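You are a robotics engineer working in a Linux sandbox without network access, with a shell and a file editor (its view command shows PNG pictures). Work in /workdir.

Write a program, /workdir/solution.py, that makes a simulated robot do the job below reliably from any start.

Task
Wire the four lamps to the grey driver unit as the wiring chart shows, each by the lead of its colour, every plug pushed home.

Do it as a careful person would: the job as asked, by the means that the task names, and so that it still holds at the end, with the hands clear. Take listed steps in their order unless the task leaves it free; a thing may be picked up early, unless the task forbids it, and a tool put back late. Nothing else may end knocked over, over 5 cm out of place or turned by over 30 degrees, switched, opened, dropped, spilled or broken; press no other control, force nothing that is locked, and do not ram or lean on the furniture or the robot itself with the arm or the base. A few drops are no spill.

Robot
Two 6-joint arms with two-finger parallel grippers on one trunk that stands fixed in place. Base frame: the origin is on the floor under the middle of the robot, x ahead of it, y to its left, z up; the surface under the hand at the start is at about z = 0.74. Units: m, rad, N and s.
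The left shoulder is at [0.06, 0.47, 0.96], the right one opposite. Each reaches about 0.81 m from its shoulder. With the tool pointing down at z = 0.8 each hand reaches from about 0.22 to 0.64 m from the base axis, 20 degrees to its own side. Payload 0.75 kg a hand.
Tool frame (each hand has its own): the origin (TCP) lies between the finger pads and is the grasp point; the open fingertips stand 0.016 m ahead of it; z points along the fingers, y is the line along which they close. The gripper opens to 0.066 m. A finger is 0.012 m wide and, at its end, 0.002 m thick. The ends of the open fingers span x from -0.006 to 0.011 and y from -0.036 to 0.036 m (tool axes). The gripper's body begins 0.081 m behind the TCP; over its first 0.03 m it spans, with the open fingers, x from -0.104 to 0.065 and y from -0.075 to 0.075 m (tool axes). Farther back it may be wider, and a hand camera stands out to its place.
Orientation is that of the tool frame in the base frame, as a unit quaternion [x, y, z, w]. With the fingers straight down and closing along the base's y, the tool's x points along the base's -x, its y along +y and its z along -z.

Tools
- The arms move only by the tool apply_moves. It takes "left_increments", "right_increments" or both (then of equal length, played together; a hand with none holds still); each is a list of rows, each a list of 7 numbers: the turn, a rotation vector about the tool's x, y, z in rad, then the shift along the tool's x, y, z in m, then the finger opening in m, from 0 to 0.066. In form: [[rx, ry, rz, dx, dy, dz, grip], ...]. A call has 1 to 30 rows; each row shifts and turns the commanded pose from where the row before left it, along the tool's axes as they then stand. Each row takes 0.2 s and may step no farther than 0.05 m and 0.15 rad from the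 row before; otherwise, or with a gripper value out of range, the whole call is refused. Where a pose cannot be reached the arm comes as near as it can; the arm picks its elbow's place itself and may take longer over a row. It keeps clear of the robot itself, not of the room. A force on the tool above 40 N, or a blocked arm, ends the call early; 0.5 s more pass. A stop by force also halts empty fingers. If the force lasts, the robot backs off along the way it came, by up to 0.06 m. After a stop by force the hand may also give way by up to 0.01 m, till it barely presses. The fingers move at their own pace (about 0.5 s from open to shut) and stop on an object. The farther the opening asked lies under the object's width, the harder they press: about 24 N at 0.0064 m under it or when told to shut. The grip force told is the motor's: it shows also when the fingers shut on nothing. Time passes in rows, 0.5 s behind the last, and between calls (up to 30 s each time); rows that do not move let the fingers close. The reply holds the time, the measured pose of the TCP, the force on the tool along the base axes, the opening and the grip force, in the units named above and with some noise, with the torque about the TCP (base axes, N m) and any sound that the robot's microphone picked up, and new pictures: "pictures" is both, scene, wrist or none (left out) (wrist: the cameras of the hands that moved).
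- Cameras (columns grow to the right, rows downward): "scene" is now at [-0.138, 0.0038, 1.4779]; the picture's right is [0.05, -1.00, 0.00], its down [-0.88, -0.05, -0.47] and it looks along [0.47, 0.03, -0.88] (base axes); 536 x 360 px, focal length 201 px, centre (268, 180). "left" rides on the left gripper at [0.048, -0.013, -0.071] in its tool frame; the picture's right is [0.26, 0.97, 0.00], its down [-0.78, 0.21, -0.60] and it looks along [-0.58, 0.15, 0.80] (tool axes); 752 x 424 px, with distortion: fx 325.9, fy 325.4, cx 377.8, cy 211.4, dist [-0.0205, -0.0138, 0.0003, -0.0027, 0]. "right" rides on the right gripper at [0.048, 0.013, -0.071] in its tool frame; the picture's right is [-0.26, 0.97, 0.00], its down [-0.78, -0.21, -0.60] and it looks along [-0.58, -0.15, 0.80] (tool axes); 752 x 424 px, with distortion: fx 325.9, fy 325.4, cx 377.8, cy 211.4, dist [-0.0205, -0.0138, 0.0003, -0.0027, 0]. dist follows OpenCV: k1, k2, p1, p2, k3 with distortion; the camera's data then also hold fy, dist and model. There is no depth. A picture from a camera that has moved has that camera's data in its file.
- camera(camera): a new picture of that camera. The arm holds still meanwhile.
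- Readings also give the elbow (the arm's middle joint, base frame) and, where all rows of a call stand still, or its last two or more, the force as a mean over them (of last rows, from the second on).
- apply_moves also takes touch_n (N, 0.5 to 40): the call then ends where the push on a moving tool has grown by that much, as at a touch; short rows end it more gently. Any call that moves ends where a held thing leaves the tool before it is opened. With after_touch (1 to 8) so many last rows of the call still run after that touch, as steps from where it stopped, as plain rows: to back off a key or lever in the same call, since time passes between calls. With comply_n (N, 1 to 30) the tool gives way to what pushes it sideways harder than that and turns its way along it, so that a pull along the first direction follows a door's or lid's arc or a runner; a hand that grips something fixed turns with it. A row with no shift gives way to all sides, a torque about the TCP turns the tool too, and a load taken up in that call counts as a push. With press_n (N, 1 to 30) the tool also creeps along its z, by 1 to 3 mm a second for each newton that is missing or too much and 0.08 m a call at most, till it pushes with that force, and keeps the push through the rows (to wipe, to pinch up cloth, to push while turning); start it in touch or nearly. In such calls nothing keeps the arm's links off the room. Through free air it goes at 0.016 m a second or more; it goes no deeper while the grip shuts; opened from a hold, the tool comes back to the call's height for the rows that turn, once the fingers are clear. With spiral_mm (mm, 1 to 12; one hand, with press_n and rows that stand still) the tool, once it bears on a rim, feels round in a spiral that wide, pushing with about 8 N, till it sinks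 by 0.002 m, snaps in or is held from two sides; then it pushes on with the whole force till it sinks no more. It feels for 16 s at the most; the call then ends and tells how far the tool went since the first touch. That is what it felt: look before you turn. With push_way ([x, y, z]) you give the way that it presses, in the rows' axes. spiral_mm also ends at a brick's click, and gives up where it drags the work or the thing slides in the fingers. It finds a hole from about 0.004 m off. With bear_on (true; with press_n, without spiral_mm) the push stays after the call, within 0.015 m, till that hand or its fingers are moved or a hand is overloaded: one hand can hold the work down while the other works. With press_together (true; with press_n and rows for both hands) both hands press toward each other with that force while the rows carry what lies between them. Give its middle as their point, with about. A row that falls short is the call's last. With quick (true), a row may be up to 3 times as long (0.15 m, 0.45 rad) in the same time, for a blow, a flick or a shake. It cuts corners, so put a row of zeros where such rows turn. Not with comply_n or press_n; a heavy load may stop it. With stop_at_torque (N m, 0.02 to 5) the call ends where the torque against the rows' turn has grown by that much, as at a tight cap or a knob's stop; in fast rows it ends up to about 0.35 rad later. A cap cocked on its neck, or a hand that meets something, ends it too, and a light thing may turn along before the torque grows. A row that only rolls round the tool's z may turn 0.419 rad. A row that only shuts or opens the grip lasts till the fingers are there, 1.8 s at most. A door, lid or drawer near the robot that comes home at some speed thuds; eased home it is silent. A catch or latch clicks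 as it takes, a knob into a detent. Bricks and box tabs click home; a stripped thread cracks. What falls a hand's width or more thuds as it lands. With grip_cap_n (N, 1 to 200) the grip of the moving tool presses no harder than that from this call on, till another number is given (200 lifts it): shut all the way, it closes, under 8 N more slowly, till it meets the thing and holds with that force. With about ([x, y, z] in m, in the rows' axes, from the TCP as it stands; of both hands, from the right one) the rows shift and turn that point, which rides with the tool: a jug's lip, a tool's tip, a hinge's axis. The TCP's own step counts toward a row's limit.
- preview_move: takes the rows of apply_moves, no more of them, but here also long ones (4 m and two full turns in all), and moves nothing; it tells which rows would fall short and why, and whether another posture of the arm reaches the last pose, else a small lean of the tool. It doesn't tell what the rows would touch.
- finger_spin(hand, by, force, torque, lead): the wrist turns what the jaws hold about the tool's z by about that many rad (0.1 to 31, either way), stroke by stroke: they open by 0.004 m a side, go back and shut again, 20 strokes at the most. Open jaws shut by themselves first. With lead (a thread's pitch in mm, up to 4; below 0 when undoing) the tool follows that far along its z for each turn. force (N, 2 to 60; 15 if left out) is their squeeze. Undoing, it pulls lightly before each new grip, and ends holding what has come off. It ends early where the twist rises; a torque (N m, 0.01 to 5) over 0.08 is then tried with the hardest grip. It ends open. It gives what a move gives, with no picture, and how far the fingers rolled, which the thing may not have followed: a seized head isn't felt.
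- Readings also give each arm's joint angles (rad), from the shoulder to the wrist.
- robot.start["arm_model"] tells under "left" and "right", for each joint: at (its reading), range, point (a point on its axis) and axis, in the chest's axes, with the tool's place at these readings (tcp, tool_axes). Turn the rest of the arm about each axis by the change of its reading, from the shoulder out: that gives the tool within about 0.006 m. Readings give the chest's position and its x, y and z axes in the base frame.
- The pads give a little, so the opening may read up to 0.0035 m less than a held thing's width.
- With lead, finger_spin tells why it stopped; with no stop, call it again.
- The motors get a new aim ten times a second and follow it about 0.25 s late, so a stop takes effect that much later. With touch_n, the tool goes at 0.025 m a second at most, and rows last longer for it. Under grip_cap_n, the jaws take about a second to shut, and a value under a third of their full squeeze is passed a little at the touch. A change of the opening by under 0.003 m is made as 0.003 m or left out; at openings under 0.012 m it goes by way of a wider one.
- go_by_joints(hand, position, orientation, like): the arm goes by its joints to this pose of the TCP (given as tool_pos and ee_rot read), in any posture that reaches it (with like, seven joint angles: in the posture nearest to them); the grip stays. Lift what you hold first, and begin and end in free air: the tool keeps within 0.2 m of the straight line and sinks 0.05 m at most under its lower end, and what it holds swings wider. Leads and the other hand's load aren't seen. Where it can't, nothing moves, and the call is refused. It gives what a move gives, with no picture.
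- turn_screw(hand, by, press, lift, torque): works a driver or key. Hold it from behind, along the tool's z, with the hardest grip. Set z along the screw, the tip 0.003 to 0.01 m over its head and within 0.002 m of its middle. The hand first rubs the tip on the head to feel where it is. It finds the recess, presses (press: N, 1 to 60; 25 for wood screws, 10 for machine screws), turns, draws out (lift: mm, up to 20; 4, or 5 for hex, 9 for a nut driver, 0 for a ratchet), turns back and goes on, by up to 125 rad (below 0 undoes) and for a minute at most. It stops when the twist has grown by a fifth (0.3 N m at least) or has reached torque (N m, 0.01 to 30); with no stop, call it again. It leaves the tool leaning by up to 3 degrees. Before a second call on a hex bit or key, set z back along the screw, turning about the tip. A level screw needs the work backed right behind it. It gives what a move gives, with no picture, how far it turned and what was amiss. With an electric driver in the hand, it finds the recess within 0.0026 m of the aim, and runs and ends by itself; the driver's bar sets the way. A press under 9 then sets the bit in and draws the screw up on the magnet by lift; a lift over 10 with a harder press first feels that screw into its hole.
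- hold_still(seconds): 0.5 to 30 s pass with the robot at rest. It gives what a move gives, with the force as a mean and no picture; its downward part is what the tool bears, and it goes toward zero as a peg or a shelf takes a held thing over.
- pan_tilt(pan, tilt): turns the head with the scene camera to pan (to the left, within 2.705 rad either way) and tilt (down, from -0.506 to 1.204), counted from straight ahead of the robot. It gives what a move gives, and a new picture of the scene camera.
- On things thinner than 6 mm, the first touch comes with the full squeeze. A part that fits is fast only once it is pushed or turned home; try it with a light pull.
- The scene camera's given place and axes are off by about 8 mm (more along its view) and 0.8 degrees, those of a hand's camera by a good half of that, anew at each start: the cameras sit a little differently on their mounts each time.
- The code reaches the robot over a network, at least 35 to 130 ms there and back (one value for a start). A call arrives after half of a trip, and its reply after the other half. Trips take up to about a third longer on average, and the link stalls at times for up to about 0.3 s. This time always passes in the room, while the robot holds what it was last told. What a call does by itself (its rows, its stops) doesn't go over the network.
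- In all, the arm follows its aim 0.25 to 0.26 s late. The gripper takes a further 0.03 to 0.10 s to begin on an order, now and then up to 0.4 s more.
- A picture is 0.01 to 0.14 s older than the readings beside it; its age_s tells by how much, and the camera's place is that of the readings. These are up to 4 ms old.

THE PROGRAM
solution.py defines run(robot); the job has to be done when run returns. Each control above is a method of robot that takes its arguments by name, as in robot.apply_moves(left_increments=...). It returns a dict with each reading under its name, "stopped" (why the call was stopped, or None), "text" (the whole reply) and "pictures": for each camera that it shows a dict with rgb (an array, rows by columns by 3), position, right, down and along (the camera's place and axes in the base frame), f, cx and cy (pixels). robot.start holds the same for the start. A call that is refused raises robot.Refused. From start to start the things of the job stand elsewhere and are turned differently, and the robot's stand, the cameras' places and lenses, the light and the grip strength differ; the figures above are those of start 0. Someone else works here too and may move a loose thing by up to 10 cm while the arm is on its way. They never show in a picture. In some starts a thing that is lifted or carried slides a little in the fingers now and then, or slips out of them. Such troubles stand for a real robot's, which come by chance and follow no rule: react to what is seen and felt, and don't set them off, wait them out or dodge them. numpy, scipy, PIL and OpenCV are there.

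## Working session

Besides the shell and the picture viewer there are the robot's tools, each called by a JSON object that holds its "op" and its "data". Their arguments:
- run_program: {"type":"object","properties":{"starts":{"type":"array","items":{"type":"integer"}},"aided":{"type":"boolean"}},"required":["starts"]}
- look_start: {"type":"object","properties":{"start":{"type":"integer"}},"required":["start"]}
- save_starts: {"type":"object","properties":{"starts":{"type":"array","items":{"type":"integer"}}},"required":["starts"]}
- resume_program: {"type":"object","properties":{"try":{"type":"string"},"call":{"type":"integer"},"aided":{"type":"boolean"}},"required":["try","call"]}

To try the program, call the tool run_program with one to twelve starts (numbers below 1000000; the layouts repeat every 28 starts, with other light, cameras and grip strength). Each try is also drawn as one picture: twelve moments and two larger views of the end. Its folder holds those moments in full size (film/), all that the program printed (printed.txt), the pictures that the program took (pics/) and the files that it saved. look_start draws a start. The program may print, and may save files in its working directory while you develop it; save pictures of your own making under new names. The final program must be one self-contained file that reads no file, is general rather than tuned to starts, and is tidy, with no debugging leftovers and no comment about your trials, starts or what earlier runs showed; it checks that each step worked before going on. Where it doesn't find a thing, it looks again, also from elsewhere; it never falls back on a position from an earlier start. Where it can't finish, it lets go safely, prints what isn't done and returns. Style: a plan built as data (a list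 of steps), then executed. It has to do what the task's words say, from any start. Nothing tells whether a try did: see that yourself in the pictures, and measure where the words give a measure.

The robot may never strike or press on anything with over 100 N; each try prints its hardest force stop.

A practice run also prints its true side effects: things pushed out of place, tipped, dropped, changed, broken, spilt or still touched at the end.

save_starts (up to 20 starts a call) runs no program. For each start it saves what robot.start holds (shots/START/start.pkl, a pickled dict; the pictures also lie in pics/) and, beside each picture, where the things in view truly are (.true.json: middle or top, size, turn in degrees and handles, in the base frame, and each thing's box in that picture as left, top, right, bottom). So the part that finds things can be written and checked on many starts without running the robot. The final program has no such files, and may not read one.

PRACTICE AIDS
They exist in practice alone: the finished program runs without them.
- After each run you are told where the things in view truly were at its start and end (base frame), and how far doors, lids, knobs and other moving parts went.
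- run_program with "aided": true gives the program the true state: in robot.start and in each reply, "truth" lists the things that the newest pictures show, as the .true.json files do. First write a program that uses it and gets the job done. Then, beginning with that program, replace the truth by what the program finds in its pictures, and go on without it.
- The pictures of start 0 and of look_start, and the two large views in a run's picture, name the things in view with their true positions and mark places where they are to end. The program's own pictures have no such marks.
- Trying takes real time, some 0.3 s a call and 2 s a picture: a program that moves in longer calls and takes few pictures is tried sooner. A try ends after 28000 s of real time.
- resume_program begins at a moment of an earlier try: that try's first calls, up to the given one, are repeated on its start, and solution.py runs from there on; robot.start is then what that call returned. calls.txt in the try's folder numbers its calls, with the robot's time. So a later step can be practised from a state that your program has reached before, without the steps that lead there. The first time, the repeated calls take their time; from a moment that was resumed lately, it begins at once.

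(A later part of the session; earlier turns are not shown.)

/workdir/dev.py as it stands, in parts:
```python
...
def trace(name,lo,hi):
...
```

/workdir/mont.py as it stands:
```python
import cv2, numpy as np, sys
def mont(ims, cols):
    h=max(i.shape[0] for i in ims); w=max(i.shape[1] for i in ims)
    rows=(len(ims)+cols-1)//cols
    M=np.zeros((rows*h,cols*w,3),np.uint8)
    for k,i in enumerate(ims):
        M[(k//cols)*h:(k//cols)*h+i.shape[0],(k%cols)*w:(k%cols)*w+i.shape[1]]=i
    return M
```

{"op": "run_program", "data": {"starts": [28,29,30,31,32,33,34,35]}}

```text
start 28: the program ran to its end; ended at 1081 s after 801 calls; force stops 2, the hardest at 40 N; side effects: tr green lead a is still touched; tr blue lead is still touched; picture: runs/018_start28/film.png
truly, at the start (base frame, m): blue lead middle [0.322, 0.12, 0.745]; blue plug middle [0.328, 0.313, 0.746], turned -127.0 degrees; blue plug middle [0.327, -0.073, 0.746], turned -112.0 degrees; red lead middle [0.269, -0.079, 0.743]; red plug middle [0.319, 0.107, 0.746], turned -131.0 degrees; green lead middle [0.368, -0.037, 0.743]; green plug middle [0.373, 0.155, 0.746], turned -124.0 degrees; green plug middle [0.359, -0.23, 0.746], turned -49.0 degrees; yellow lead middle [0.431, 0.107, 0.743]; yellow plug middle [0.466, 0.296, 0.746], turned -146.0 degrees; yellow plug middle [0.391, -0.082, 0.746], turned -61.0 degrees; brown mailer left inner wall middle [0.343, -0.327, 0.741], turned to 0.0 degrees (shut 90.0, open 0.0); socket lid middle [0.522, -0.305, 0.794], turned to -0.0 degrees (shut 0.0, open 115.0); red sample socket middle [0.518, -0.305, 0.768], turned -90.0 degrees; brown mailer left wall top middle [0.343, -0.364, 0.741], turned to 0.0 degrees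 (shut 90.0, open 0.0); brown mailer left outer wall middle [0.343, -0.402, 0.741], turned to -0.0 degrees (shut 90.0, open 0.0)
truly, at the end (base frame, m): blue lead middle [0.465, 0.074, 0.793]; blue plug middle [0.487, 0.017, 0.781], turned -74.0 degrees; red lead middle [0.385, 0.109, 0.762]; red plug middle [0.487, 0.164, 0.782], turned -165.0 degrees; red plug middle [0.487, 0.089, 0.782], turned 155.0 degrees; green lead middle [0.383, -0.094, 0.764]; green plug middle [0.479, -0.019, 0.785], turned 79.0 degrees; green plug middle [0.487, -0.164, 0.782], turned 39.0 degrees; yellow lead middle [0.393, -0.001, 0.761]; yellow plug middle [0.487, 0.053, 0.783], turned -8.0 degrees; yellow plug middle [0.487, -0.094, 0.782], turned 123.0 degrees; brown mailer left front ear middle [0.256, -0.416, 0.741], turned to -0.0 degrees (shut 90.0, open 0.0); brown mailer left outer wall middle [0.343, -0.402, 0.741], turned to -0.0 degrees (shut 90.0, open 0.0); brown mailer left wall top middle [0.343, -0.364, 0.741], turned to 0.0 degrees (shut 90.0, open 0.0); brown mailer left inner wall middle [0.343, -0.327, 0.741], turned to 0.0 degrees (shut 90.0, open 0.0); wiring chart middle [0.757, 0.035, 0.933], turned -90.0 degrees
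truly, parts that move: brown mailer left inner wall turns from 90 (shut) to 0 (open) degrees: 0 at the start, 0 to 0 on the way, 0 at the end; socket lid turns from 0 (shut) to 115 (open) degrees: -0 at the start, -0 to -0 on the way, -0 at the end; brown mailer left wall top turns from 90 (shut) to 0 (open) degrees: 0 at the start, 0 to 0 on the way, 0 at the end; brown mailer left outer wall turns from 90 (shut) to 0 (open) degrees: -0 at the start, -0 to -0 on the way, -0 at the end; brown mailer left front ear turns from 90 (shut) to 0 (open) degrees: -0 at the start, -0 to -0 on the way, -0 at the end; brown mailer left back ear turns from 90 (shut) to 0 (open) degrees: 0 at the start, 0 to 0 on the way, 0 at the end; brown mailer front wall turns from 90 (shut) to 0 (open) degrees: 0 at the start, 0 to 0 on the way, 0 at the end
 - _T0 > _MOST_TIME: raise RuntimeError("development guard")
                                                                   ^^^^^^^^^^^^^^^^^^^^^^^^^^^^^^^^^^^^^^^
RuntimeError: development guard

start 29: the program ran to its end; ended at 955 s after 801 calls; force stops 1, the hardest at 40 N; side effects: tr green lead b is still touched; picture: runs/018_start29/film.png
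truly, at the start (base frame, m): blue lead middle [0.253, -0.011, 0.743]; blue plug middle [0.252, 0.182, 0.746], turned -135.0 degrees; blue plug middle [0.25, -0.204, 0.746], turned -53.0 degrees; red lead middle [0.303, 0.003, 0.743]; red plug middle [0.283, 0.195, 0.746], turned -124.0 degrees; red plug middle [0.318, -0.189, 0.746], turned -45.0 degrees; green lead middle [0.37, -0.145, 0.743]; green plug middle [0.355, 0.047, 0.746], turned -118.0 degrees; green plug middle [0.38, -0.338, 0.746], turned -43.0 degrees; yellow lead middle [0.429, 0.038, 0.743]; yellow plug middle [0.473, 0.225, 0.746], turned -148.0 degrees; yellow plug middle [0.38, -0.149, 0.746], turned -64.0 degrees; frosted lens middle [0.378, 0.28, 0.746], turned -90.0 degrees; reflector middle [0.288, 0.335, 0.75], turned -90.0 degrees; bezel middle [0.488, 0.315, 0.75], turned -90.0 degrees; socket lid middle [0.522, -0.405, 0.794], turned to -0.0 degrees (shut 0.0, open 115.0)
truly, at the end (base frame, m): blue lead middle [0.396, 0.026, 0.77]; blue plug middle [0.487, 0.135, 0.782], turned -11.0 degrees; blue plug middle [0.487, -0.083, 0.783], turned 177.0 degrees; red lead middle [0.382, 0.025, 0.763]; red plug middle [0.487, 0.065, 0.782], turned 114.0 degrees; red plug middle [0.487, -0.011, 0.782], turned 95.0 degrees; green lead middle [0.387, -0.191, 0.764]; green plug middle [0.488, -0.119, 0.782], turned -154.0 degrees; green plug middle [0.487, -0.265, 0.784], turned 163.0 degrees; yellow lead middle [0.429, 0.038, 0.743]; yellow plug middle [0.473, 0.225, 0.746], turned -148.0 degrees; yellow plug middle [0.38, -0.149, 0.746], turned -64.0 degrees; socket lid middle [0.522, -0.405, 0.794], turned to -0.0 degrees (shut 0.0, open 115.0); red sample socket middle [0.518, -0.405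, 0.768], turned -90.0 degrees; brown mailer left inner wall middle [0.34, -0.428, 0.742], turned to -0.0 degrees (shut 90.0, open 0.0); brown mailer left wall top middle [0.341, -0.466, 0.742], turned to -0.0 degrees (shut 90.0, open 0.0)
truly, parts that move: socket lid turns from 0 (shut) to 115 (open) degrees: -0 at the start, -0 to -0 on the way, -0 at the end; brown mailer left inner wall turns from 90 (shut) to 0 (open) degrees: 0 at the start, 0 to 0 on the way, -0 at the end; brown mailer left wall top turns from 90 (shut) to 0 (open) degrees: 0 at the start, 0 to 0 on the way, -0 at the end; brown mailer left outer wall turns from 90 (shut) to 0 (open) degrees: -0 at the start, -0 to -0 on the way, 0 at the end; brown mailer left front ear turns from 90 (shut) to 0 (open) degrees: -0 at the start, -0 to -0 on the way, -0 at the end
 - _T0 > _MOST_TIME: raise RuntimeError("development guard")
                                                                   ^^^^^^^^^^^^^^^^^^^^^^^^^^^^^^^^^^^^^^^
RuntimeError: development guard

start 30: the program ran to its end; ended at 830 s after 627 calls; force stops 0; side effects: none; picture: runs/018_start30/film.png
truly, at the start (base frame, m): blue lead middle [0.327, 0.169, 0.743]; blue plug middle [0.336, 0.361, 0.746], turned -131.0 degrees; blue plug middle [0.317, -0.024, 0.746], turned -67.0 degrees; red lead middle [0.41, 0.171, 0.743]; red plug middle [0.379, 0.361, 0.746], turned -159.0 degrees; red plug middle [0.435, -0.018, 0.746], turned -76.0 degrees; green lead middle [0.341, 0.036, 0.743]; green plug middle [0.353, 0.228, 0.746], turned -132.0 degrees; green plug middle [0.323, -0.156, 0.746], turned -55.0 degrees; yellow lead middle [0.413, 0.047, 0.744]; yellow plug middle [0.443, 0.233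, 0.746], turned 111.0 degrees; yellow plug middle [0.364, -0.139, 0.746], turned -18.0 degrees; frosted lens middle [0.378, 0.43, 0.746], turned -90.0 degrees; brown mailer left inner wall middle [0.343, -0.277, 0.741], turned to 0.0 degrees (shut 90.0, open 0.0); socket lid middle [0.522, -0.255, 0.794], turned to -0.0 degrees (shut 0.0, open 115.0); brown mailer left wall top middle [0.343, -0.314, 0.741], turned to 0.0 degrees (shut 90.0, open 0.0)
truly, at the end (base frame, m): blue lead middle [0.403, 0.171, 0.761]; blue plug middle [0.487, 0.067, 0.782], turned -33.0 degrees; red lead middle [0.4, 0.168, 0.761]; red plug middle [0.485, 0.138, 0.783], turned 174.0 degrees; green lead middle [0.42, 0.009, 0.773]; green plug middle [0.487, 0.032, 0.782], turned -138.0 degrees; green plug middle [0.487, -0.114, 0.782], turned 64.0 degrees; yellow lead middle [0.389, 0.042, 0.762]; yellow plug middle [0.487, 0.103, 0.782], turned -131.0 degrees; yellow plug middle [0.487, -0.045, 0.782], turned -138.0 degrees; brown mailer left front ear middle [0.256, -0.366, 0.741], turned to -0.0 degrees (shut 90.0, open 0.0); brown mailer left outer wall middle [0.343, -0.352, 0.741], turned to -0.0 degrees (shut 90.0, open 0.0); reflector middle [0.288, 0.485, 0.75], turned -90.0 degrees; frosted lens middle [0.378, 0.43, 0.746], turned -90.0 degrees; brown mailer left wall top middle [0.343, -0.314, 0.741], turned to 0.0 degrees (shut 90.0, open 0.0); brown mailer front wall middle [0.255, -0.48, 0.741], turned to 0.0 degrees (shut 90.0, open 0.0)
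truly, parts that move: brown mailer left inner wall turns from 90 (shut) to 0 (open) degrees: 0 at the start, 0 to 0 on the way, 0 at the end; socket lid turns from 0 (shut) to 115 (open) degrees: -0 at the start, -0 to -0 on the way, -0 at the end; brown mailer left wall top turns from 90 (shut) to 0 (open) degrees: 0 at the start, 0 to 0 on the way, 0 at the end; brown mailer left front ear turns from 90 (shut) to 0 (open) degrees: -0 at the start, -0 to -0 on the way, -0 at the end; brown mailer left outer wall turns from 90 (shut) to 0 (open) degrees: -0 at the start, -0 to -0 on the way, -0 at the end; brown mailer front wall turns from 90 (shut) to 0 (open) degrees: 0 at the start, 0 to 0 on the way, 0 at the end

start 31: the program ran to its end; ended at 1036 s after 801 calls; force stops 1, the hardest at 40 N; side effects: tr green lead b is still touched; picture: runs/018_start31/film.png
truly, at the start (base frame, m): blue lead middle [0.366, 0.12, 0.743]; blue plug middle [0.354, 0.313, 0.746], turned -132.0 degrees; blue plug middle [0.374, -0.072, 0.746], turned -50.0 degrees; red lead middle [0.273, 0.136, 0.743]; red plug middle [0.239, 0.326, 0.746], turned -120.0 degrees; red plug middle [0.302, -0.055, 0.746], turned -26.0 degrees; green lead middle [0.31, -0.007, 0.743]; green plug middle [0.334, 0.186, 0.746], turned -109.0 degrees; green plug middle [0.264, -0.193, 0.746], turned -93.0 degrees; yellow lead middle [0.443, -0.009, 0.743]; yellow plug middle [0.455, 0.183, 0.746], turned -139.0 degrees; yellow plug middle [0.425, -0.201, 0.746], turned -54.0 degrees; brown mailer left inner wall middle [0.343, -0.327, 0.741], turned to 0.0 degrees (shut 90.0, open 0.0); socket lid middle [0.522, -0.305, 0.794], turned to -0.0 degrees (shut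 0.0, open 115.0); red sample socket middle [0.518, -0.305, 0.768], turned -90.0 degrees; brown mailer left wall top middle [0.343, -0.364, 0.741], turned to 0.0 degrees (shut 90.0, open 0.0)
truly, at the end (base frame, m): blue lead middle [0.396, 0.125, 0.768]; blue plug middle [0.487, 0.235, 0.783], turned 15.0 degrees; red lead middle [0.337, 0.102, 0.755]; red plug middle [0.487, 0.165, 0.783], turned -1.0 degrees; red plug middle [0.304, -0.056, 0.746], turned 4.0 degrees; green lead middle [0.373, -0.026, 0.759]; green plug middle [0.327, 0.162, 0.746], turned 168.0 degrees; green plug middle [0.478, -0.164, 0.779], turned -164.0 degrees; yellow lead middle [0.388, -0.019, 0.761]; yellow plug middle [0.487, -0.095, 0.782], turned -163.0 degrees; socket lid middle [0.522, -0.305, 0.794], turned to -0.0 degrees (shut 0.0, open 115.0); red sample socket middle [0.518, -0.305, 0.768], turned -90.0 degrees; brown mailer left inner wall middle [0.343, -0.327, 0.741], turned to 0.0 degrees (shut 90.0, open 0.0); brown mailer left wall top middle [0.343, -0.364, 0.741], turned to 0.0 degrees (shut 90.0, open 0.0); reflector middle [0.288, 0.435, 0.75], turned -90.0 degrees; brown mailer left back ear middle [0.43, -0.416, 0.741], turned to 0.0 degrees (shut 90.0, open 0.0)
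truly, parts that move: brown mailer left inner wall turns from 90 (shut) to 0 (open) degrees: 0 at the start, 0 to 0 on the way, 0 at the end; socket lid turns from 0 (shut) to 115 (open) degrees: -0 at the start, -0 to -0 on the way, -0 at the end; brown mailer left wall top turns from 90 (shut) to 0 (open) degrees: 0 at the start, 0 to 0 on the way, 0 at the end; brown mailer left outer wall turns from 90 (shut) to 0 (open) degrees: -0 at the start, -0 to -0 on the way, -0 at the end; brown mailer left front ear turns from 90 (shut) to 0 (open) degrees: -0 at the start, -0 to -0 on the way, -0 at the end; brown mailer left back ear turns from 90 (shut) to 0 (open) degrees: 0 at the start, 0 to 0 on the way, 0 at the end
 - _T0 > _MOST_TIME: raise RuntimeError("development guard")
                                                                   ^^^^^^^^^^^^^^^^^^^^^^^^^^^^^^^^^^^^^^^
RuntimeError: development guard

start 32: the program ran to its end; ended at 1000 s after 801 calls; force stops 3, the hardest at 40 N; side effects: tr green lead a is still touched; picture: runs/018_start32/film.png
truly, at the start (base frame, m): blue lead middle [0.301, 0.105, 0.743]; blue plug middle [0.28, 0.297, 0.746], turned -129.0 degrees; blue plug middle [0.318, -0.087, 0.746], turned -47.0 degrees; red lead middle [0.365, 0.114, 0.743]; red plug middle [0.35, 0.306, 0.746], turned -121.0 degrees; red plug middle [0.371, -0.079, 0.746], turned -61.0 degrees; green lead middle [0.378, -0.075, 0.743]; green plug middle [0.339, 0.114, 0.746], turned -89.0 degrees; green plug middle [0.431, -0.26, 0.746], turned -46.0 degrees; yellow lead middle [0.453, 0.131, 0.743]; yellow plug middle [0.457, 0.324, 0.746], turned -136.0 degrees; yellow plug middle [0.444, -0.061, 0.746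], turned -52.0 degrees; brown mailer left inner wall middle [0.343, -0.327, 0.741], turned to 0.0 degrees (shut 90.0, open 0.0); frosted lens middle [0.378, 0.38, 0.746], turned -90.0 degrees; brown mailer left wall top middle [0.343, -0.364, 0.741], turned to 0.0 degrees (shut 90.0, open 0.0); socket lid middle [0.522, -0.305, 0.794], turned to -0.0 degrees (shut 0.0, open 115.0)
truly, at the end (base frame, m): blue lead middle [0.366, 0.145, 0.757]; blue plug middle [0.281, 0.316, 0.746], turned -51.0 degrees; blue plug middle [0.487, 0.018, 0.781], turned -85.0 degrees; red lead middle [0.384, 0.139, 0.761]; red plug middle [0.487, 0.165, 0.783], turned 1.0 degrees; red plug middle [0.487, 0.089, 0.782], turned -92.0 degrees; green lead middle [0.366, -0.104, 0.763]; green plug middle [0.442, -0.019, 0.781], turned 41.0 degrees; green plug middle [0.487, -0.165, 0.783], turned 162.0 degrees; yellow lead middle [0.409, 0.173, 0.753]; yellow plug middle [0.461, 0.346, 0.746], turned -170.0 degrees; yellow plug middle [0.487, 0.053, 0.783], turned -160.0 degrees; reflector middle [0.288, 0.435, 0.75], turned -90.0 degrees; frosted lens middle [0.38, 0.382, 0.746], turned -90.0 degrees; heat sink middle [0.398, 0.515, 0.763], turned -90.0 degrees; socket lid middle [0.522, -0.305, 0.794], turned to -0.0 degrees (shut 0.0, open 115.0)
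truly, parts that move: brown mailer left inner wall turns from 90 (shut) to 0 (open) degrees: 0 at the start, 0 to 0 on the way, 0 at the end; brown mailer left wall top turns from 90 (shut) to 0 (open) degrees: 0 at the start, 0 to 0 on the way, 0 at the end; socket lid turns from 0 (shut) to 115 (open) degrees: -0 at the start, -0 to -0 on the way, -0 at the end; brown mailer left outer wall turns from 90 (shut) to 0 (open) degrees: -0 at the start, -0 to -0 on the way, -0 at the end; brown mailer left front ear turns from 90 (shut) to 0 (open) degrees: -0 at the start, -0 to -0 on the way, -0 at the end
 - _T0 > _MOST_TIME: raise RuntimeError("development guard")
                                                                   ^^^^^^^^^^^^^^^^^^^^^^^^^^^^^^^^^^^^^^^
RuntimeError: development guard

start 33: the program ran to its end; ended at 1079 s after 801 calls; force stops 1, the hardest at 40 N; side effects: tr red lead b is still touched; picture: runs/018_start33/film.png
truly, at the start (base frame, m): blue lead middle [0.243, -0.031, 0.743]; blue plug middle [0.261, 0.161, 0.746], turned -141.0 degrees; red lead middle [0.297, 0.087, 0.743]; red plug middle [0.312, 0.28, 0.746], turned -134.0 degrees; red plug middle [0.277, -0.104, 0.746], turned -56.0 degrees; green lead middle [0.435, 0.122, 0.743]; green plug middle [0.452, 0.314, 0.746], turned -109.0 degrees; green plug middle [0.421, -0.07, 0.746], turned -66.0 degrees; yellow lead middle [0.45, -0.036, 0.743]; yellow plug middle [0.449, 0.157, 0.746], turned -135.0 degrees; yellow plug middle [0.445, -0.228, 0.746], turned -51.0 degrees; frosted lens middle [0.378, 0.38, 0.746], turned -90.0 degrees; bezel middle [0.488, 0.415, 0.75], turned -90.0 degrees; reflector middle [0.288, 0.435, 0.75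], turned -90.0 degrees; heat sink middle [0.398, 0.515, 0.763], turned -90.0 degrees; socket lid middle [0.522, -0.305, 0.794], turned to -0.0 degrees (shut 0.0, open 115.0)
truly, at the end (base frame, m): blue plug middle [0.25, 0.178, 0.746], turned 119.0 degrees; blue plug middle [0.258, -0.078, 0.746], turned 85.0 degrees; red lead middle [0.373, 0.133, 0.76]; red plug middle [0.487, 0.165, 0.781], turned -134.0 degrees; red plug middle [0.469, 0.09, 0.782], turned -57.0 degrees; green lead middle [0.378, -0.054, 0.753]; yellow lead middle [0.374, 0.113, 0.767]; yellow plug middle [0.416, 0.094, 0.747], turned 107.0 degrees; yellow plug middle [0.441, 0.049, 0.746], turned 28.0 degrees; brown mailer left front ear middle [0.256, -0.416, 0.741], turned to -0.0 degrees (shut 90.0, open 0.0); brown mailer left outer wall middle [0.343, -0.402, 0.741], turned to -0.0 degrees (shut 90.0, open 0.0); brown mailer left wall top middle [0.343, -0.364, 0.741], turned to 0.0 degrees (shut 90.0, open 0.0); brown mailer left inner wall middle [0.343, -0.327, 0.741], turned to 0.0 degrees (shut 90.0, open 0.0); brown mailer left back ear middle [0.43, -0.416, 0.741], turned to 0.0 degrees (shut 90.0, open 0.0); brown mailer front wall middle [0.255, -0.53, 0.741], turned to 0.0 degrees (shut 90.0, open 0.0); brown mailer middle [0.343, -0.53, 0.741], turned -90.0 degrees
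truly, parts that move: socket lid turns from 0 (shut) to 115 (open) degrees: -0 at the start, -0 to -0 on the way, -0 at the end; brown mailer left outer wall turns from 90 (shut) to 0 (open) degrees: -0 at the start, -0 to -0 on the way, -0 at the end; brown mailer left front ear turns from 90 (shut) to 0 (open) degrees: -0 at the start, -0 to -0 on the way, -0 at the end; brown mailer left wall top turns from 90 (shut) to 0 (open) degrees: 0 at the start, 0 to 0 on the way, 0 at the end; brown mailer left inner wall turns from 90 (shut) to 0 (open) degrees: 0 at the start, 0 to 0 on the way, 0 at the end; brown mailer left back ear turns from 90 (shut) to 0 (open) degrees: 0 at the start, 0 to 0 on the way, 0 at the end; brown mailer front wall turns from 90 (shut) to 0 (open) degrees: 0 at the start, 0 to 0 on the way, 0 at the end
 - _T0 > _MOST_TIME: raise RuntimeError("development guard")
                                                                   ^^^^^^^^^^^^^^^^^^^^^^^^^^^^^^^^^^^^^^^
RuntimeError: development guard

start 34: the program ran to its end; ended at 934 s after 745 calls; force stops 3, the hardest at 40 N; side effects: none; picture: runs/018_start34/film.png
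truly, at the start (base frame, m): blue lead middle [0.232, 0.103, 0.743]; blue plug middle [0.242, -0.089, 0.746], turned -50.0 degrees; red lead middle [0.281, 0.085, 0.743]; red plug middle [0.28, 0.277, 0.746], turned -130.0 degrees; red plug middle [0.276, -0.108, 0.746], turned -51.0 degrees; green lead middle [0.355, 0.084, 0.744]; green plug middle [0.322, 0.269, 0.746], turned -166.0 degrees; green plug middle [0.424, -0.092, 0.746], turned 162.0 degrees; yellow lead middle [0.353, -0.014, 0.743]; yellow plug middle [0.373, 0.177, 0.746], turned -141.0 degrees; yellow plug middle [0.329, -0.205, 0.746], turned -60.0 degrees; frosted lens middle [0.378, 0.38, 0.746], turned -90.0 degrees; bezel middle [0.488, 0.415, 0.75], turned -90.0 degrees; reflector middle [0.288, 0.435, 0.75], turned -90.0 degrees; socket lid middle [0.522, -0.305, 0.794], turned to -0.0 degrees (shut 0.0, open 115.0); brown mailer left inner wall middle [0.343, -0.327, 0.741], turned to 0.0 degrees (shut 90.0, open 0.0)
truly, at the end (base frame, m): blue lead middle [0.397, 0.124, 0.768]; blue plug middle [0.488, 0.017, 0.782], turned -89.0 degrees; red lead middle [0.391, 0.095, 0.763]; red plug middle [0.487, 0.165, 0.782], turned 12.0 degrees; red plug middle [0.487, 0.088, 0.782], turned -71.0 degrees; green lead middle [0.388, -0.087, 0.762]; green plug middle [0.488, -0.019, 0.782], turned -89.0 degrees; green plug middle [0.487, -0.165, 0.783], turned -159.0 degrees; yellow lead middle [0.388, -0.011, 0.761]; yellow plug middle [0.487, 0.053, 0.782], turned -54.0 degrees; yellow plug middle [0.488, -0.095, 0.782], turned -114.0 degrees; reflector middle [0.288, 0.435, 0.75], turned -90.0 degrees; frosted lens middle [0.378, 0.38, 0.746], turned -90.0 degrees; brown mailer left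 outer wall middle [0.343, -0.402, 0.741], turned to -0.0 degrees (shut 90.0, open 0.0); brown mailer left front ear middle [0.256, -0.416, 0.741], turned to -0.0 degrees (shut 90.0, open 0.0); brown mailer left wall top middle [0.343, -0.364, 0.741], turned to 0.0 degrees (shut 90.0, open 0.0)
truly, parts that move: socket lid turns from 0 (shut) to 115 (open) degrees: -0 at the start, -0 to -0 on the way, -0 at the end; brown mailer left inner wall turns from 90 (shut) to 0 (open) degrees: 0 at the start, 0 to 0 on the way, 0 at the end; brown mailer left outer wall turns from 90 (shut) to 0 (open) degrees: -0 at the start, -0 to -0 on the way, -0 at the end; brown mailer left front ear turns from 90 (shut) to 0 (open) degrees: -0 at the start, -0 to -0 on the way, -0 at the end; brown mailer left wall top turns from 90 (shut) to 0 (open) degrees: 0 at the start, 0 to 0 on the way, 0 at the end; brown mailer left back ear turns from 90 (shut) to 0 (open) degrees: 0 at the start, 0 to 0 on the way, 0 at the end; brown mailer front wall turns from 90 (shut) to 0 (open) degrees: 0 at the start, 0 to 0 on the way, 0 at the end

start 35: the program ran to its end; ended at 1016 s after 801 calls; force stops 2, the hardest at 40 N; side effects: none; picture: runs/018_start35/film.png
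truly, at the start (base frame, m): blue lead middle [0.231, 0.123, 0.743]; blue plug middle [0.25, -0.068, 0.746], turned -47.0 degrees; red lead middle [0.32, 0.057, 0.743]; red plug middle [0.307, 0.249, 0.746], turned -126.0 degrees; red plug middle [0.329, -0.136, 0.746], turned -47.0 degrees; green lead middle [0.415, 0.198, 0.743]; green plug middle [0.459, 0.386, 0.746], turned -128.0 degrees; green plug middle [0.366, 0.012, 0.746], turned -59.0 degrees; yellow lead middle [0.433, 0.066, 0.743]; yellow plug middle [0.419, 0.258, 0.746], turned -127.0 degrees; yellow plug middle [0.442, -0.127, 0.746], turned -51.0 degrees; frosted lens middle [0.378, 0.48, 0.746], turned -90.0 degrees; socket lid middle [0.522, -0.205, 0.794], turned to -0.0 degrees (shut 0.0, open 115.0); brown mailer left inner wall middle [0.343, -0.227, 0.741], turned to 0.0 degrees (shut 90.0, open 0.0); bezel middle [0.488, 0.515, 0.75], turned -90.0 degrees; red sample socket middle [0.518, -0.205, 0.768], turned -90.0 degrees
truly, at the end (base frame, m): blue lead middle [0.409, 0.199, 0.774]; blue plug middle [0.487, 0.116, 0.782], turned -51.0 degrees; red lead middle [0.385, 0.208, 0.761]; red plug middle [0.487, 0.264, 0.782], turned -139.0 degrees; red plug middle [0.488, 0.189, 0.782], turned 58.0 degrees; green lead middle [0.41, 0.048, 0.77]; green plug middle [0.487, -0.063, 0.782], turned 86.0 degrees; green plug middle [0.487, 0.081, 0.782], turned 92.0 degrees; yellow lead middle [0.39, 0.079, 0.764]; yellow plug middle [0.486, 0.153, 0.783], turned -3.0 degrees; yellow plug middle [0.487, 0.005, 0.782], turned -89.0 degrees; brown mailer front wall middle [0.255, -0.43, 0.741], turned to 0.0 degrees (shut 90.0, open 0.0); brown mailer middle [0.343, -0.43, 0.741], turned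 -90.0 degrees; brown mailer left front ear middle [0.256, -0.316, 0.741], turned to -0.0 degrees (shut 90.0, open 0.0); brown mailer left outer wall middle [0.343, -0.302, 0.741], turned to -0.0 degrees (shut 90.0, open 0.0); brown mailer back wall middle [0.432, -0.43, 0.741], turned to -0.0 degrees (shut 90.0, open 0.0)
truly, parts that move: socket lid turns from 0 (shut) to 115 (open) degrees: -0 at the start, -0 to -0 on the way, -0 at the end; brown mailer left inner wall turns from 90 (shut) to 0 (open) degrees: 0 at the start, 0 to 0 on the way, 0 at the end; brown mailer front wall turns from 90 (shut) to 0 (open) degrees: 0 at the start, 0 to 0 on the way, 0 at the end; brown mailer left front ear turns from 90 (shut) to 0 (open) degrees: -0 at the start, -0 to -0 on the way, -0 at the end; brown mailer left outer wall turns from 90 (shut) to 0 (open) degrees: -0 at the start, -0 to -0 on the way, -0 at the end; brown mailer back wall turns from 90 (shut) to 0 (open) degrees: -0 at the start, -0 to -0 on the way, -0 at the end; brown mailer left wall top turns from 90 (shut) to 0 (open) degrees: 0 at the start, 0 to 0 on the way, 0 at the end; brown mailer left back ear turns from 90 (shut) to 0 (open) degrees: 0 at the start, 0 to 0 on the way, 0 at the end
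 - _T0 > _MOST_TIME: raise RuntimeError("development guard")
                                                                   ^^^^^^^^^^^^^^^^^^^^^^^^^^^^^^^^^^^^^^^
RuntimeError: development guard
```

```bash
cd /workdir && cat > sum.py <<'E'
import sys,glob,re
for d in sorted(sum((glob.glob('runs/'+a) for a in sys.argv[1:]),[])):
    print('==',d); cur=''
    for l in open(d+'/out.txt'):
        if not l.startswith('['): continue
        w=l.replace('[ ','[').split(); t=w[1]
        if t=='MOVE':
            if cur: print(cur)
            m=re.search(r'(left|right) tilt (\S+) roll (\S+) twist (\S+) along (\S+) open (\S+) -> (\S+) \[.*?\] \[ *(\S+)',l)
            cur=f"{w[0]} {w[2][0]}{m[1][0].upper()} t{m[2]} r{m[3]} w{m[4]} a{float(m[5])*1e3:.0f} >{m[7]} s{float(m[8]):.0f} c{float(w[-1]):.1f}:"; F=None
        elif t=='ENTER': cur+=' E'; F=None
        elif t=='push':
            if 'snap' in l and F is None: cur+=f' snap@{float(w[2]):.0f}'; F=1
            elif float(w[2])>0: last=(float(w[2]),float(w[3].strip('[')))
            elif F is None: cur+=f' miss@{last[0]:.0f}/{last[1]:.1f}'
        elif t=='STOPPED': cur+=' STOP'
        elif t=='NOSNAP': cur+=f' d{float(w[2]):.1f}'
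        elif t=='HELD' and float(w[2])<0.6: cur+=f' held{float(w[2]):.2f}'
        elif t=='SEAT': cur+=f' [{w[2]} {float(w[3]):.2f} {float(w[4].strip("[")):.1f}]'
        elif t=='FAILED': cur+=' FAIL '+l.split('FAILED')[1].strip()[:48]
        elif t=='HEARD' and ('pop' in l or 'thud' in l): cur+=' {'+l.split('HEARD')[1].replace('heard: ',' ').strip()+'}'
        elif t=='calls': print(cur); print(l.strip())
E
python sum.py '018*' | cut -c1-260 | head -120
```

```text
== runs/018_start28
[63] bL t30 r0 w0 a0 >C s-12 c0.5: E snap@26 [C 0.99 0.4]
[107] rL t30 r0 w0 a-5 >2 s0 c0.5: E miss@35/8.3 d6.9 E miss@35/9.8 d6.7 E miss@14/2.9 d3.3 E snap@23 [2 0.95 0.5]
[219] gR t30 r0 w0 a0 >4 s0 c0.5: E snap@26 [4 0.98 0.2]
[263] bL t30 r0 w0 a0 >1 s0 c0.6: E miss@35/7.1 d6.4 E snap@35 [1 0.97 1.1]
[335] rL t30 r0 w-15 a0 >A s0 c0.9: E miss@35/8.3 d8.2 E snap@32 [A 0.98 0.7]
[407] yL t20 r-24 w0 a0 >B s0 c3.2: FAIL the fingers do not hold the plug alone
[430] yL t30 r0 w0 a-9 >B s0 c4.2: E STOP d7.1 FAIL the left hand was stopped: stopped in row 5 (lef [B 0.07 -3.6]
[485] yR t20 r0 w15 a0 >3 s0 c3.6: FAIL the plug cannot be brought to its socket as it i [3 0.00 -2.5]
[516] yR t30 r0 w0 a0 >3 s0 c1.7: E miss@14/2.7 d3.4 E miss@14/2.3 d2.4 E miss@14/1.6 d1.8 E miss@14/-0.3 d-0.3 FAIL the pin does not go into its hole [3 0.00 -2.4]
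[619] yL t30 r0 w-15 a-9 >B s0 c2.9: E STOP d7.3 E snap@23 [B 0.97 1.1]
[686] yR t30 r0 w0 a0 >3 s0 c4.2: E snap@29 [3 0.98 0.1]
[731] gL t30 r0 w-15 a0 >D s-12 c6.8: held0.60 held0.53 E STOP held0.57 d6.3 held0.58 E miss@26/7.6 held0.57 d8.4 held0.54 E miss@14/2.0 d1.8
[801] calls 801 real 2165 cpu 79 clock 1080.7
== runs/018_start29
[63] gR t30 r0 w0 a0 >D s0 c0.2: E miss@14/2.6 d2.5 E miss@14/2.9 d2.3 E miss@14/2.8 d3.4 E snap@26 [D 0.99 -0.2]
[162] rL t30 r0 w0 a0 >2 s0 c0.5: E snap@23 [2 0.96 0.7]
[205] gR t30 r0 w0 a0 >4 s0 c0.6: E miss@35/6.4 d6.7 E miss@35/8.6 d8.7 E miss@35/6.8 d5.6 E miss@14/1.3 d1.9 FAIL the pin does not go into its hole [4 0.00 0.0]
[328] rR t30 r0 w0 a0 >A s12 c0.6: E miss@14/2.4 d2.2 E snap@29 [A 0.99 -0.3]
[392] bR t30 r-12 w-15 a0 >C s0 c1.3: E miss@14/2.1 d2.5 E miss@14/2.7 d2.8 E miss@14/1.0 d0.9 E miss@14/2.9 d2.6 FAIL the pin does not go into its hole [C 0.00 0.0]
[495] bL t30 r12 w15 a0 >1 s0 c1.7: E snap@32 [1 0.98 1.1]
[541] bR t20 r0 w0 a0 >C s0 c0.6: E miss@14/2.2 d2.6 E miss@14/2.8 d2.8 E STOP d6.7 E miss@14/-0.4 d-0.6 FAIL the pin does not go into its hole [C 0.00 0.0]
[649] bR t30 r0 w0 a-9 >C s0 c1.8: E snap@26 [C 0.99 0.2]
[694] gR t30 r0 w0 a-9 >4 s0 c2.0: E miss@35/7.5 d7.1 E miss@35/7.7 d7.0 E miss@35/7.7 held0.59 d7.1 E snap@29
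[801] calls 801 real 1826 cpu 71 clock 954.9
== runs/018_start30
[59] bL t30 r0 w0 a0 >C s0 c0.3: E snap@26 [C 0.99 -0.0]
[103] gR t30 r0 w0 a0 >4 s0 c0.5: E snap@29 [4 0.96 0.6]
[148] yR t30 r0 w0 a0 >3 s0 c0.6: E snap@23 [3 0.98 0.3]
[192] bL t30 r0 w0 a0 >1 s0 c0.6: E miss@14/3.0 d3.3 E miss@35/6.2 d6.6 E snap@0 [1 0.98 0.0]
[282] rL t30 r0 w0 a0 >2 s0 c0.7: E miss@35/6.6 d6.8 E miss@35/8.2 d8.5 E miss@35/6.9 d6.8 E snap@32 [2 0.96 1.1]
[404] gL t30 r0 w0 a0 >D s0 c0.5: E snap@20 [D 0.99 0.1]
[447] yL t30 r0 w0 a0 >B s0 c4.1: E snap@29 [B 0.97 0.8]
[493] rL t30 r0 w0 a-9 >A s0 c3.5: E miss@35/8.1 d7.4 E miss@35/8.5 d7.9 E miss@35/4.1 d3.2 E miss@35/10.0 d10.0 [A 0.99 -1.4] [1 0.98 -1.5] [2 0.96 0.4] [A 0.99 -1.6] [B 0.97 -0.3] [C 0.99 -0.7] [D 0.99 -0.4] [3 0.97 0.2] [4 0.97 -0.3]
[627] calls 627 real 1683 cpu 69 clock 830.1
== runs/018_start31
[63] bL t30 r0 w0 a0 >1 s0 c0.6: E miss@35/8.8 d8.1 FAIL the left hand was stopped: stopped in row 5 (lef [1 0.06 -8.6]
[119] bL t30 r0 w0 a0 >C s-12 c0.8: E STOP d4.7 E snap@26 [C 0.99 0.2]
[186] gL t30 r0 w0 a0 >D s-12 c1.0: E miss@14/2.6 d1.9 E miss@14/2.6 d2.6 E miss@14/3.0 d4.2 E STOP d7.1 FAIL the pin does not go into its hole [D 0.00 0.0]
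[292] yR t30 r12 w0 a0 >3 s0 c1.0: E miss@29/16.9 held0.45 d8.9 [3 0.06 -4.8]
[338] yR t30 r0 w0 a0 >3 s0 c0.5: E snap@29 [3 0.98 0.5]
[384] yL t30 r0 w0 a0 >B s0 c0.5: E STOP d7.9 E STOP d5.8 E snap@29 [B 0.99 0.3]
[475] bL t30 r0 w0 a0 >1 s0 c0.7: E miss@35/9.0 d7.3 E miss@35/8.5 held0.57 d8.4 E miss@35/8.5 d7.2 E snap@0 [1 0.98 1.1]
[598] rL t30 r12 w15 a0 >2 s0 c1.6: E miss@35/8.0 d7.0 E miss@35/9.0 d8.7 E miss@35/7.8 d6.0 E snap@26 [2 0.95 0.6]
[718] gR t30 r-12 w-15 a0 >4 s0 c1.7: E miss@14/2.1 d2.4 E miss@14/2.6 d2.3 E miss@35/6.7 d4.9 E
[801] calls 801 real 1921 cpu 76 clock 1036.1
== runs/018_start32
[63] bL t30 r0 w0 a0 >1 s0 c0.5: E miss@35/6.2 d5.5 E miss@35/7.9 d7.0 FAIL the left hand was stopped: stopped in row 5 (lef [1 0.06 -8.0]
[144] rL t30 r0 w0 a0 >2 s0 c0.5: E miss@35/8.1 d7.8 FAIL the left hand was stopped: stopped in row 5 (lef [2 0.07 -3.3]
[201] rL t30 r0 w0 a0 >A s0 c0.5: E snap@29 [A 1.00 0.4]
[247] bL t30 r0 w0 a0 >C s-12 c0.7: E snap@23 [C 0.98 -0.5]
[291] rL t30 r0 w0 a0 >2 s0 c0.8: E miss@35/7.1 d6.6 E miss@35/7.2 d6.4 E miss@35/8.9 d7.6 FAIL the left hand was stopped: stopped in row 5 (lef [2 0.08 -3.0]
[398] gR t30 r12 w0 a0 >4 s0 c1.2: E miss@35/7.9 d6.0 E miss@35/7.0 d5.7 E miss@14/1.4 d1.5 E snap@20 [4 0.98 0.4]
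[508] yL t30 r12 w0 a0 >B s0 c1.5: E snap@29 [B 0.99 0.4]
[553] bL t30 r0 w0 a-9 >1 s0 c1.9: E miss@35/7.5 d5.4 E miss@14/2.4 d3.3 E miss@35/7.4 d5.6 E miss@14/0.3 d-0.5 FAIL the pin does not go into its hole [1 0.06 -8.3]
[670] rL t30 r0 w0 a-9 >2 s0 c2.2: E miss@32/7.4 d6.3 E miss@35/7.6 d7.4 E miss@35/7.3 d5.8 E snap@26 [2 0.96 1.2]
[789] gR t30 r0 w0 a-5 >D s0 c2.4:
[801] calls 801 real 1917 cpu 79 clock 1000.4
== runs/018_start33
[63] rL t30 r0 w0 a0 >A s0 c0.3: E miss@35/9.0 d7.7 E snap@32 [A 0.99 -0.0]
[134] rL t30 r0 w0 a0 >2 s0 c0.6: E miss@35/6.9 d6.7 E miss@35/7.3 d6.1 E miss@14/2.5 d2.5 E snap@29 [2 0.96 1.2]
[248] gR t20 r12 w15 a0 >4 s0 c1.7: E miss@35/6.9 d5.7 E miss@35/7.2 d6.1 E miss@14/2.9 d3.2 E snap@26 [4 0.99 1.3]
[360] bL t30 r24 w0 a0 >1 s0 c2.5: E miss@35/16.0 d5.2 FAIL the plug cannot be brought to its socket as it i [1 0.06 -8.7]
[414] yL t30 r-12 w0 a-5 >B s0 c2.7: held0.07 FAIL the plug is not to be seen in the fingers [B 0.09 -5.8]
[446] yR t30 r12 w15 a0 >3 s0 c1.8: E miss@35/7.4 d7.4 E snap@35 [3 0.98 0.4]
[518] gL t30 r0 w0 a0 >D s-12 c2.3: E miss@14/2.6 d0.8 E STOP d6.3 FAIL the left hand was stopped: stopped in row 5 (lef {pop} [4 0.97 0.0] [3 0.98 0.3] [D 0.00 0.0] [A 0.07 -5.1] [2 0.95 -0.4]
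[599] rL t30 r0 w0 a0 >A s0 c2.4: held0.20 FAIL the plug is not to be seen in the fingers [A 0.07 -4.3]
[634] rL t30 r0 w0 a0 >A s0 c3.3: held0.40 FAIL the plug is not to be seen in the fingers {pop} [4 0.97 0.1] [3 0.10 -4.0] [A 0.06 -4.6] [2 0.96 -0.1]
[669] yR t30 r0 w0 a0 >3 s0 c0.9: E miss@14/1.8 d1.5 E miss@14/2.2 d2.7 held0.60 E miss@32/6.6 held0.60 d8.0 held0.55 E miss@35/4.8 d4.0 FAIL the pin does not go into its hole [3 0.10 -4.1]
[784] rL t30 r0 w0 a0 >A s0 c1.1: E
[801] calls 801 real 2028 cpu 89 clock 1079.3
== runs/018_start34
[63] rL t30 r0 w0 a0 >A s0 c0.3: E miss@14/2.5 d2.0 E miss@14/2.6 d2.4 E snap@35 STOP [A 0.99 0.2]
[146] yL t30 r0 w0 a0 >B s0 c0.3: E miss@14/2.6 d2.8 E snap@29 [B 0.98 0.2]
[210] rL t30 r0 w0 a0 >2 s0 c0.4: E miss@35/7.8 d6.1 E snap@23 [2 0.95 1.0]
[279] yR t30 r0 w0 a0 >3 s0 c0.5: E STOP d8.1 FAIL the right hand was stopped: stopped in row 5 (ri [3 0.01 -3.3]
[334] gR t30 r0 w0 a0 >4 s0 c0.5: E miss@35/7.1 d7.8 E miss@14/2.1 d2.6 E miss@14/2.3 d3.1 E snap@35 [4 0.97 0.9]
[443] gR t30 r0 w0 a0 >D s12 c0.8: E miss@14/2.4 d2.5 E snap@23 [D 0.98 0.0]
[505] yR t30 r0 w0 a-9 >3 s0 c1.9: E miss@29/7.8 d6.2 E miss@35/9.2 d8.2 E miss@35/8.3 d7.0 E snap@23 [3 0.99 0.1]
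[622] bL t30 r-24 w0 a0 >C s-12 c2.8: E snap@23 [C 0.98 -0.8]
[665] bL t30 r12 w0 a0 >1 s0 c1.0: E miss@35/8.3 d6.9 E snap@26 [1 0.98 1.3] [1 0.97 1.7] [2 0.95 0.5] [A 0.99 -1.3] [B 0.99 -0.8] [C 0.98 -0.5] [D 0.98 -0.3] [3 0.98 -0.1] [4 0.98 0.2]
[745] calls 745 real 1777 cpu 75 clock 934.4
== runs/018_start35
[57] rL t30 r0 w0 a0 >2 s0 c0.2: E miss@35/7.5 d6.8 E snap@0 [2 0.97 0.1]
[129] rL t30 r0 w0 a0 >A s0 c0.4: E miss@14/2.9 d2.7 E miss@35/7.4 d6.8 E miss@14/2.7 d2.9 E snap@20 [A 0.99 -0.7]
[233] gL t30 r0 w0 a0 >D s0 c0.8: E miss@14/3.0 d3.0 E snap@29 [D 0.99 -0.5]
[297] yR t30 r12 w15 a0 >3 s12 c2.1: E STOP d4.3 E miss@26/8.7 d8.2 E STOP FAIL the right hand was stopped: stopped in row 2 (ri [3 0.05 -3.8]
[386] yL t30 r0 w0 a0 >3 s-12 c0.9: E STOP [3 0.99 0.0]
[430] bL t30 r-24 w0 a0 >C s0 c2.7: E snap@29 [C 1.00 0.3]
[476] gL t0 r-12 w0 a0 >None s0 c5.6:
[504] gL t30 r0 w0 a0 >4 s-24 c2.2: E snap@20 [4 0.97 0.3]
[548] yL t30 r0 w0 a0 >B s0 c0.9: E snap@0 [B 0.99 -1.4]
[595] bL t20 r24 w0 a0 >1 s0 c2.7: FAIL the fingers do not hold the plug alone
[618] bL t20 r24 w0 a-9 >1 s0 c4.1: E miss@35/16.9 d5.0 E miss@35/21.2 held0.35 d14.4 FAIL the left hand was stopped: stopped in row 1 (lef [1 0.06 -8.2]
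[692] bL t20 r0 w0 a0 >1 s0 c1.0: E miss@14/1.5 d1.9 E miss@14/2.3 d2.5 E miss@35/5.8 d5.5 E snap@26 [1 0.97 -0.2] [1 0.97 -0.1] [2 0.97 -1.4] [A 0.99 -0.9] [B 0.99 -1.1] [C 0.99 -1.6] [D 0.99 -1.1]
[801] calls 801 real 1936 cpu 76 clock 1015.5
```

```bash
cd /workdir && grep -n "" runs/018_start28/out.txt | sed -n '/\[107\]/,/\[160\]/p' | cut -d: -f2- | cut -c1-190 | head -60
```

```text
[107] FITS red 2 [([0.216, -0.262, 0.746], -106, 0.99), ([0.318, 0.11, 0.746], 75, 0.95), ([0.528, -0.289, 0.746], 80, 0.33), ([0.528, -0.316, 0.746], -80, 0.43)]
[107] FITS yellow 2 [([0.464, 0.3, 0.745], 79, 0.97), ([0.392, -0.079, 0.745], -100, 0.99)]
[107] FITS green 2 [([0.372, 0.159, 0.745], 88, 0.99), ([0.36, -0.226, 0.747], -91, 0.98)]
[107] FITS blue 1 [([0.326, 0.315, 0.746], 88, 0.98), ([0.328, 0.297, 0.746], -77, 0.35)]
[107] MOVE red [0.3176 0.1099 0.7459] 75 left tilt 30 roll 0 twist 0 along -0.005 open 0.027 -> 2 [0.4866 0.1693 0.7804] [0. 0. 0.] cost 0.45 0.45
[110] HOVER 0.98 [ 0.2195  0.3722 -0.4106] 0.431
[112]   down 0.021 [  0.6   0.2 -21.3] [0.9 0.4 7.6] [  6.2 -12.   -5. ]
[113]   down 0.015 [  0.    1.1 -21. ] [1.  1.5 1.8] [-1.4 -0.7 -0.1]
[114]   down 0.01 [ -1.2   3.8 -18.6] [-0.2  5.1 -3.9] [-1.6 -0.1  3.2]
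[115]   down 0.005 [ -0.3   0.9 -11.4] [-0.5  6.  -4.7] [ 0.5 -2.2  3.2]
[116]   down 0.002 [-0.1  0.5 -8.2] [-0.6  6.5 -5.5] [ 0.4 -2.6  3. ]
[117]   down 0.0 [ 0.  -0.1 -3.9] [-0.6  6.4 -5.2] [ 0.8 -2.8  2.7]
[118] GRIP 0.012
[120] HELD 0.978 0.012 [ 1.   0.5 19. ] [ 0.8 -1.4  0.1]
[123] HELD 0.976 0.012 [ 0.9  0.5 19.2] [ 0.7 -1.7  0.2]
[123] ENTER [0. 0. 0.] [-16.5   1.3   6. ] [-0.0428 -0.2112  0.0941] 0.44
[124]   near -12.0 [-13.1  -0.5   1.6] [3.2 1.8 0.4] [-7.   6.   2.6]
[125]   near -9.0 [-9.5 -0.8  0.3] [3.7 2.5 0.7] [-7.   6.4  2.4]
[126]   near -6.5 [-7.   0.5  0.7] [ 4.1  2.  -0.1] [-7.1  5.3  1.5]
[127]   near -4.5 [-4.   0.3 -0.2] [3.6 1.7 0.1] [-7.   6.2  1.6]
[128]   near -2.5 [-2.7  0.1 -0. ] [3.8 1.5 0.1] [-6.8  5.7  2.4]
[129]   near -0.5 [-0.1 -1.4  0.9] [ 3.4  2.8 -0.8] [-7.5  5.9  2.4]
[130]   near 1.5 [ 0.9623  0.0482 -0.2415] [ 3.9  2.9 -0.6] [-7.4  4.4  3.5]
[131]   push 5.0 [ 2.3  0.1 -0.2] [9.8 5.3 4.8] [-0.1528  0.3312  0.0764] [-9.2  6.6  0.2] 0.012 
[132]   push 8.0 [ 3.1  0.  -0. ] [14.9  7.6  7.7] [-0.2364  0.3241 -0.0622] [-12.    6.8   1.2] 0.012 
[133]   push 11.0 [ 4.6  0.2 -0.2] [18.6 10.  11.1] [-0.3189  0.3313  0.2712] [-12.9   5.   -1.8] 0.012 
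[134]   push 14.0 [5.4 0.2 0. ] [23.6 12.4 13.9] [-0.4643  0.5784  0.3452] [-18.5   7.4  -1.4] 0.012 
[135]   push 17.0 [5.9 0.1 0.1] [28.4 14.9 17.1] [-0.4045  0.4625  0.1254] [-17.8   6.6  -1.5] 0.012 
[136]   push 20.0 [6.6 0.3 0.6] [32.4 17.2 19.8] [-0.3496  0.4577 -0.0968] [-20.1   4.4  -2.2] 0.012 
[137]   push 23.0 [7.2 0.4 1. ] [37.  19.8 22.7] [-0.4045  0.4625  0.1254] [-26.2   8.3  -3.2] 0.012 
[138]   push 26.0 [7.2 0.3 1.2] [41.6 22.6 25.7] [-0.5479  0.5713  0.2066] [-27.9   7.3  -2.4] 0.012 
[139]   push 29.0 [7.8 0.4 1.7] [45.4 25.4 28.6] [-0.4348  0.4378  0.2414] [-31.7   7.7  -3.4] 0.012 
[140]   push 32.0 [8.1 0.3 1.7] [49.8 28.4 31.9] [-0.6284  0.4403  0.5473] [-30.2   6.4  -1.5] 0.012 
[141]   push 35.0 [8.3 0.  2. ] [54.1 31.4 35. ] [-0.546   0.4331  0.2139] [-35.5   8.8  -4.2] 0.012 
[142]   push 0.0 [ 8.1 -0.2  2.2] [ 4.1  2.4 -2.7] [-0.3464  0.3337  0.3823] [-11.6   6.6   8.9] 0.012 
[143] HELD 0.888 0.012 [ 2.3  0.5 19.3] [1.1 3.7 0.5]
[143] NOSNAP 6.879
[145] HELD 0.913 0.012 [ 2.5  0.3 18.7] [ 1.4  3.5 -0.1]
[148] HELD 0.944 0.012 [ 2.1  0.4 19.5] [ 1.   2.6 -0.3]
[148] ENTER [0. 0. 0.] [-19.7  -2.5   9.4] [-0.3247 -0.6364 -0.1328] 0.428
[149]   near -12.0 [-12.7   0.6   1.5] [ 3.1  1.5 -1. ] [-6.5  5.3  2.9]
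[150]   near -9.0 [-9.7 -0.2  0.6] [ 3.8  1.6 -1. ] [-7.1  4.7  2.1]
[151]   near -6.5 [-6.3  0.1 -0.7] [ 3.6  1.4 -0.4] [-6.7  5.   2.2]
[152]   near -4.5 [-4.  -1.5  0.1] [ 3.   2.8 -0.6] [-6.5  6.1  2.3]
[153]   near -2.5 [-2.9 -0.4  0.1] [ 3.4  3.4 -0.8] [-5.5  3.1  1.3]
[154]   near -0.5 [-0.5  1.1 -0.2] [ 3.4  2.4 -0.6] [-6.9  5.8  2.2]
[155]   near 1.5 [0.9252 0.6254 0.3907] [ 3.9  1.7 -1. ] [-7.6  5.5  2.6]
[156]   push 5.0 [1.3 0.  0.4] [10.   6.6  4.3] [ 0.0637 -0.0057 -0.2199] [-6.8  3.8 -0.9] 0.012 
[157]   push 8.0 [ 2.8 -0.   0.3] [13.1  8.9  7.5] [-0.3884 -0.1193  0.1271] [-4.8 -2.4 -1.4] 0.012 
[158]   push 11.0 [3.3 0.1 0.2] [18.3 10.9 10.5] [-0.1562 -0.0158 -0.2836] [-11.9   4.8  -1.7] 0.012 
[159]   push 14.0 [ 3.7 -0.1  0.3] [22.6 13.5 13.5] [-0.2199 -0.0101 -0.0637] [-16.3   6.4  -2.6] 0.012 
[160]   push 17.0 [5.5 0.3 1. ] [25.4 15.6 16. ] [-0.4664 -0.1272 -0.0147] [-13.8   3.3  -3.3] 0.012 
```

```bash
cd /workdir && python -c "
from dev import *
trace('018_start28',124,143)
" | cut -c1-230 | head -60
```

```text
Traceback (most recent call last):
  File "<string>", line 3, in <module>
    trace('018_start28',124,143)
    ~~~~~^^^^^^^^^^^^^^^^^^^^^^^
  File "/workdir/dev.py", line 75, in trace
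    if i+1>=lo: print(i+1,h[0],len(rows),r['clock'],'cmd',(p*1e3).round(1),'lag',(a.lag*1e3).round(1),'rot',np.degrees(turn_vector(R@a.read[1].T)).round(1),'dq',np.degrees(a.chain.solve(p,R,a.q)-a.q).round(1),'F',a.force,a.opening,r['stopped'] or '',[l for l in r['text'].split('\n') if l.startswith('heard') or 'reach' in l] or '')
                                                                                  ^^^^^
AttributeError: 'Arm' object has no attribute 'lag'
```

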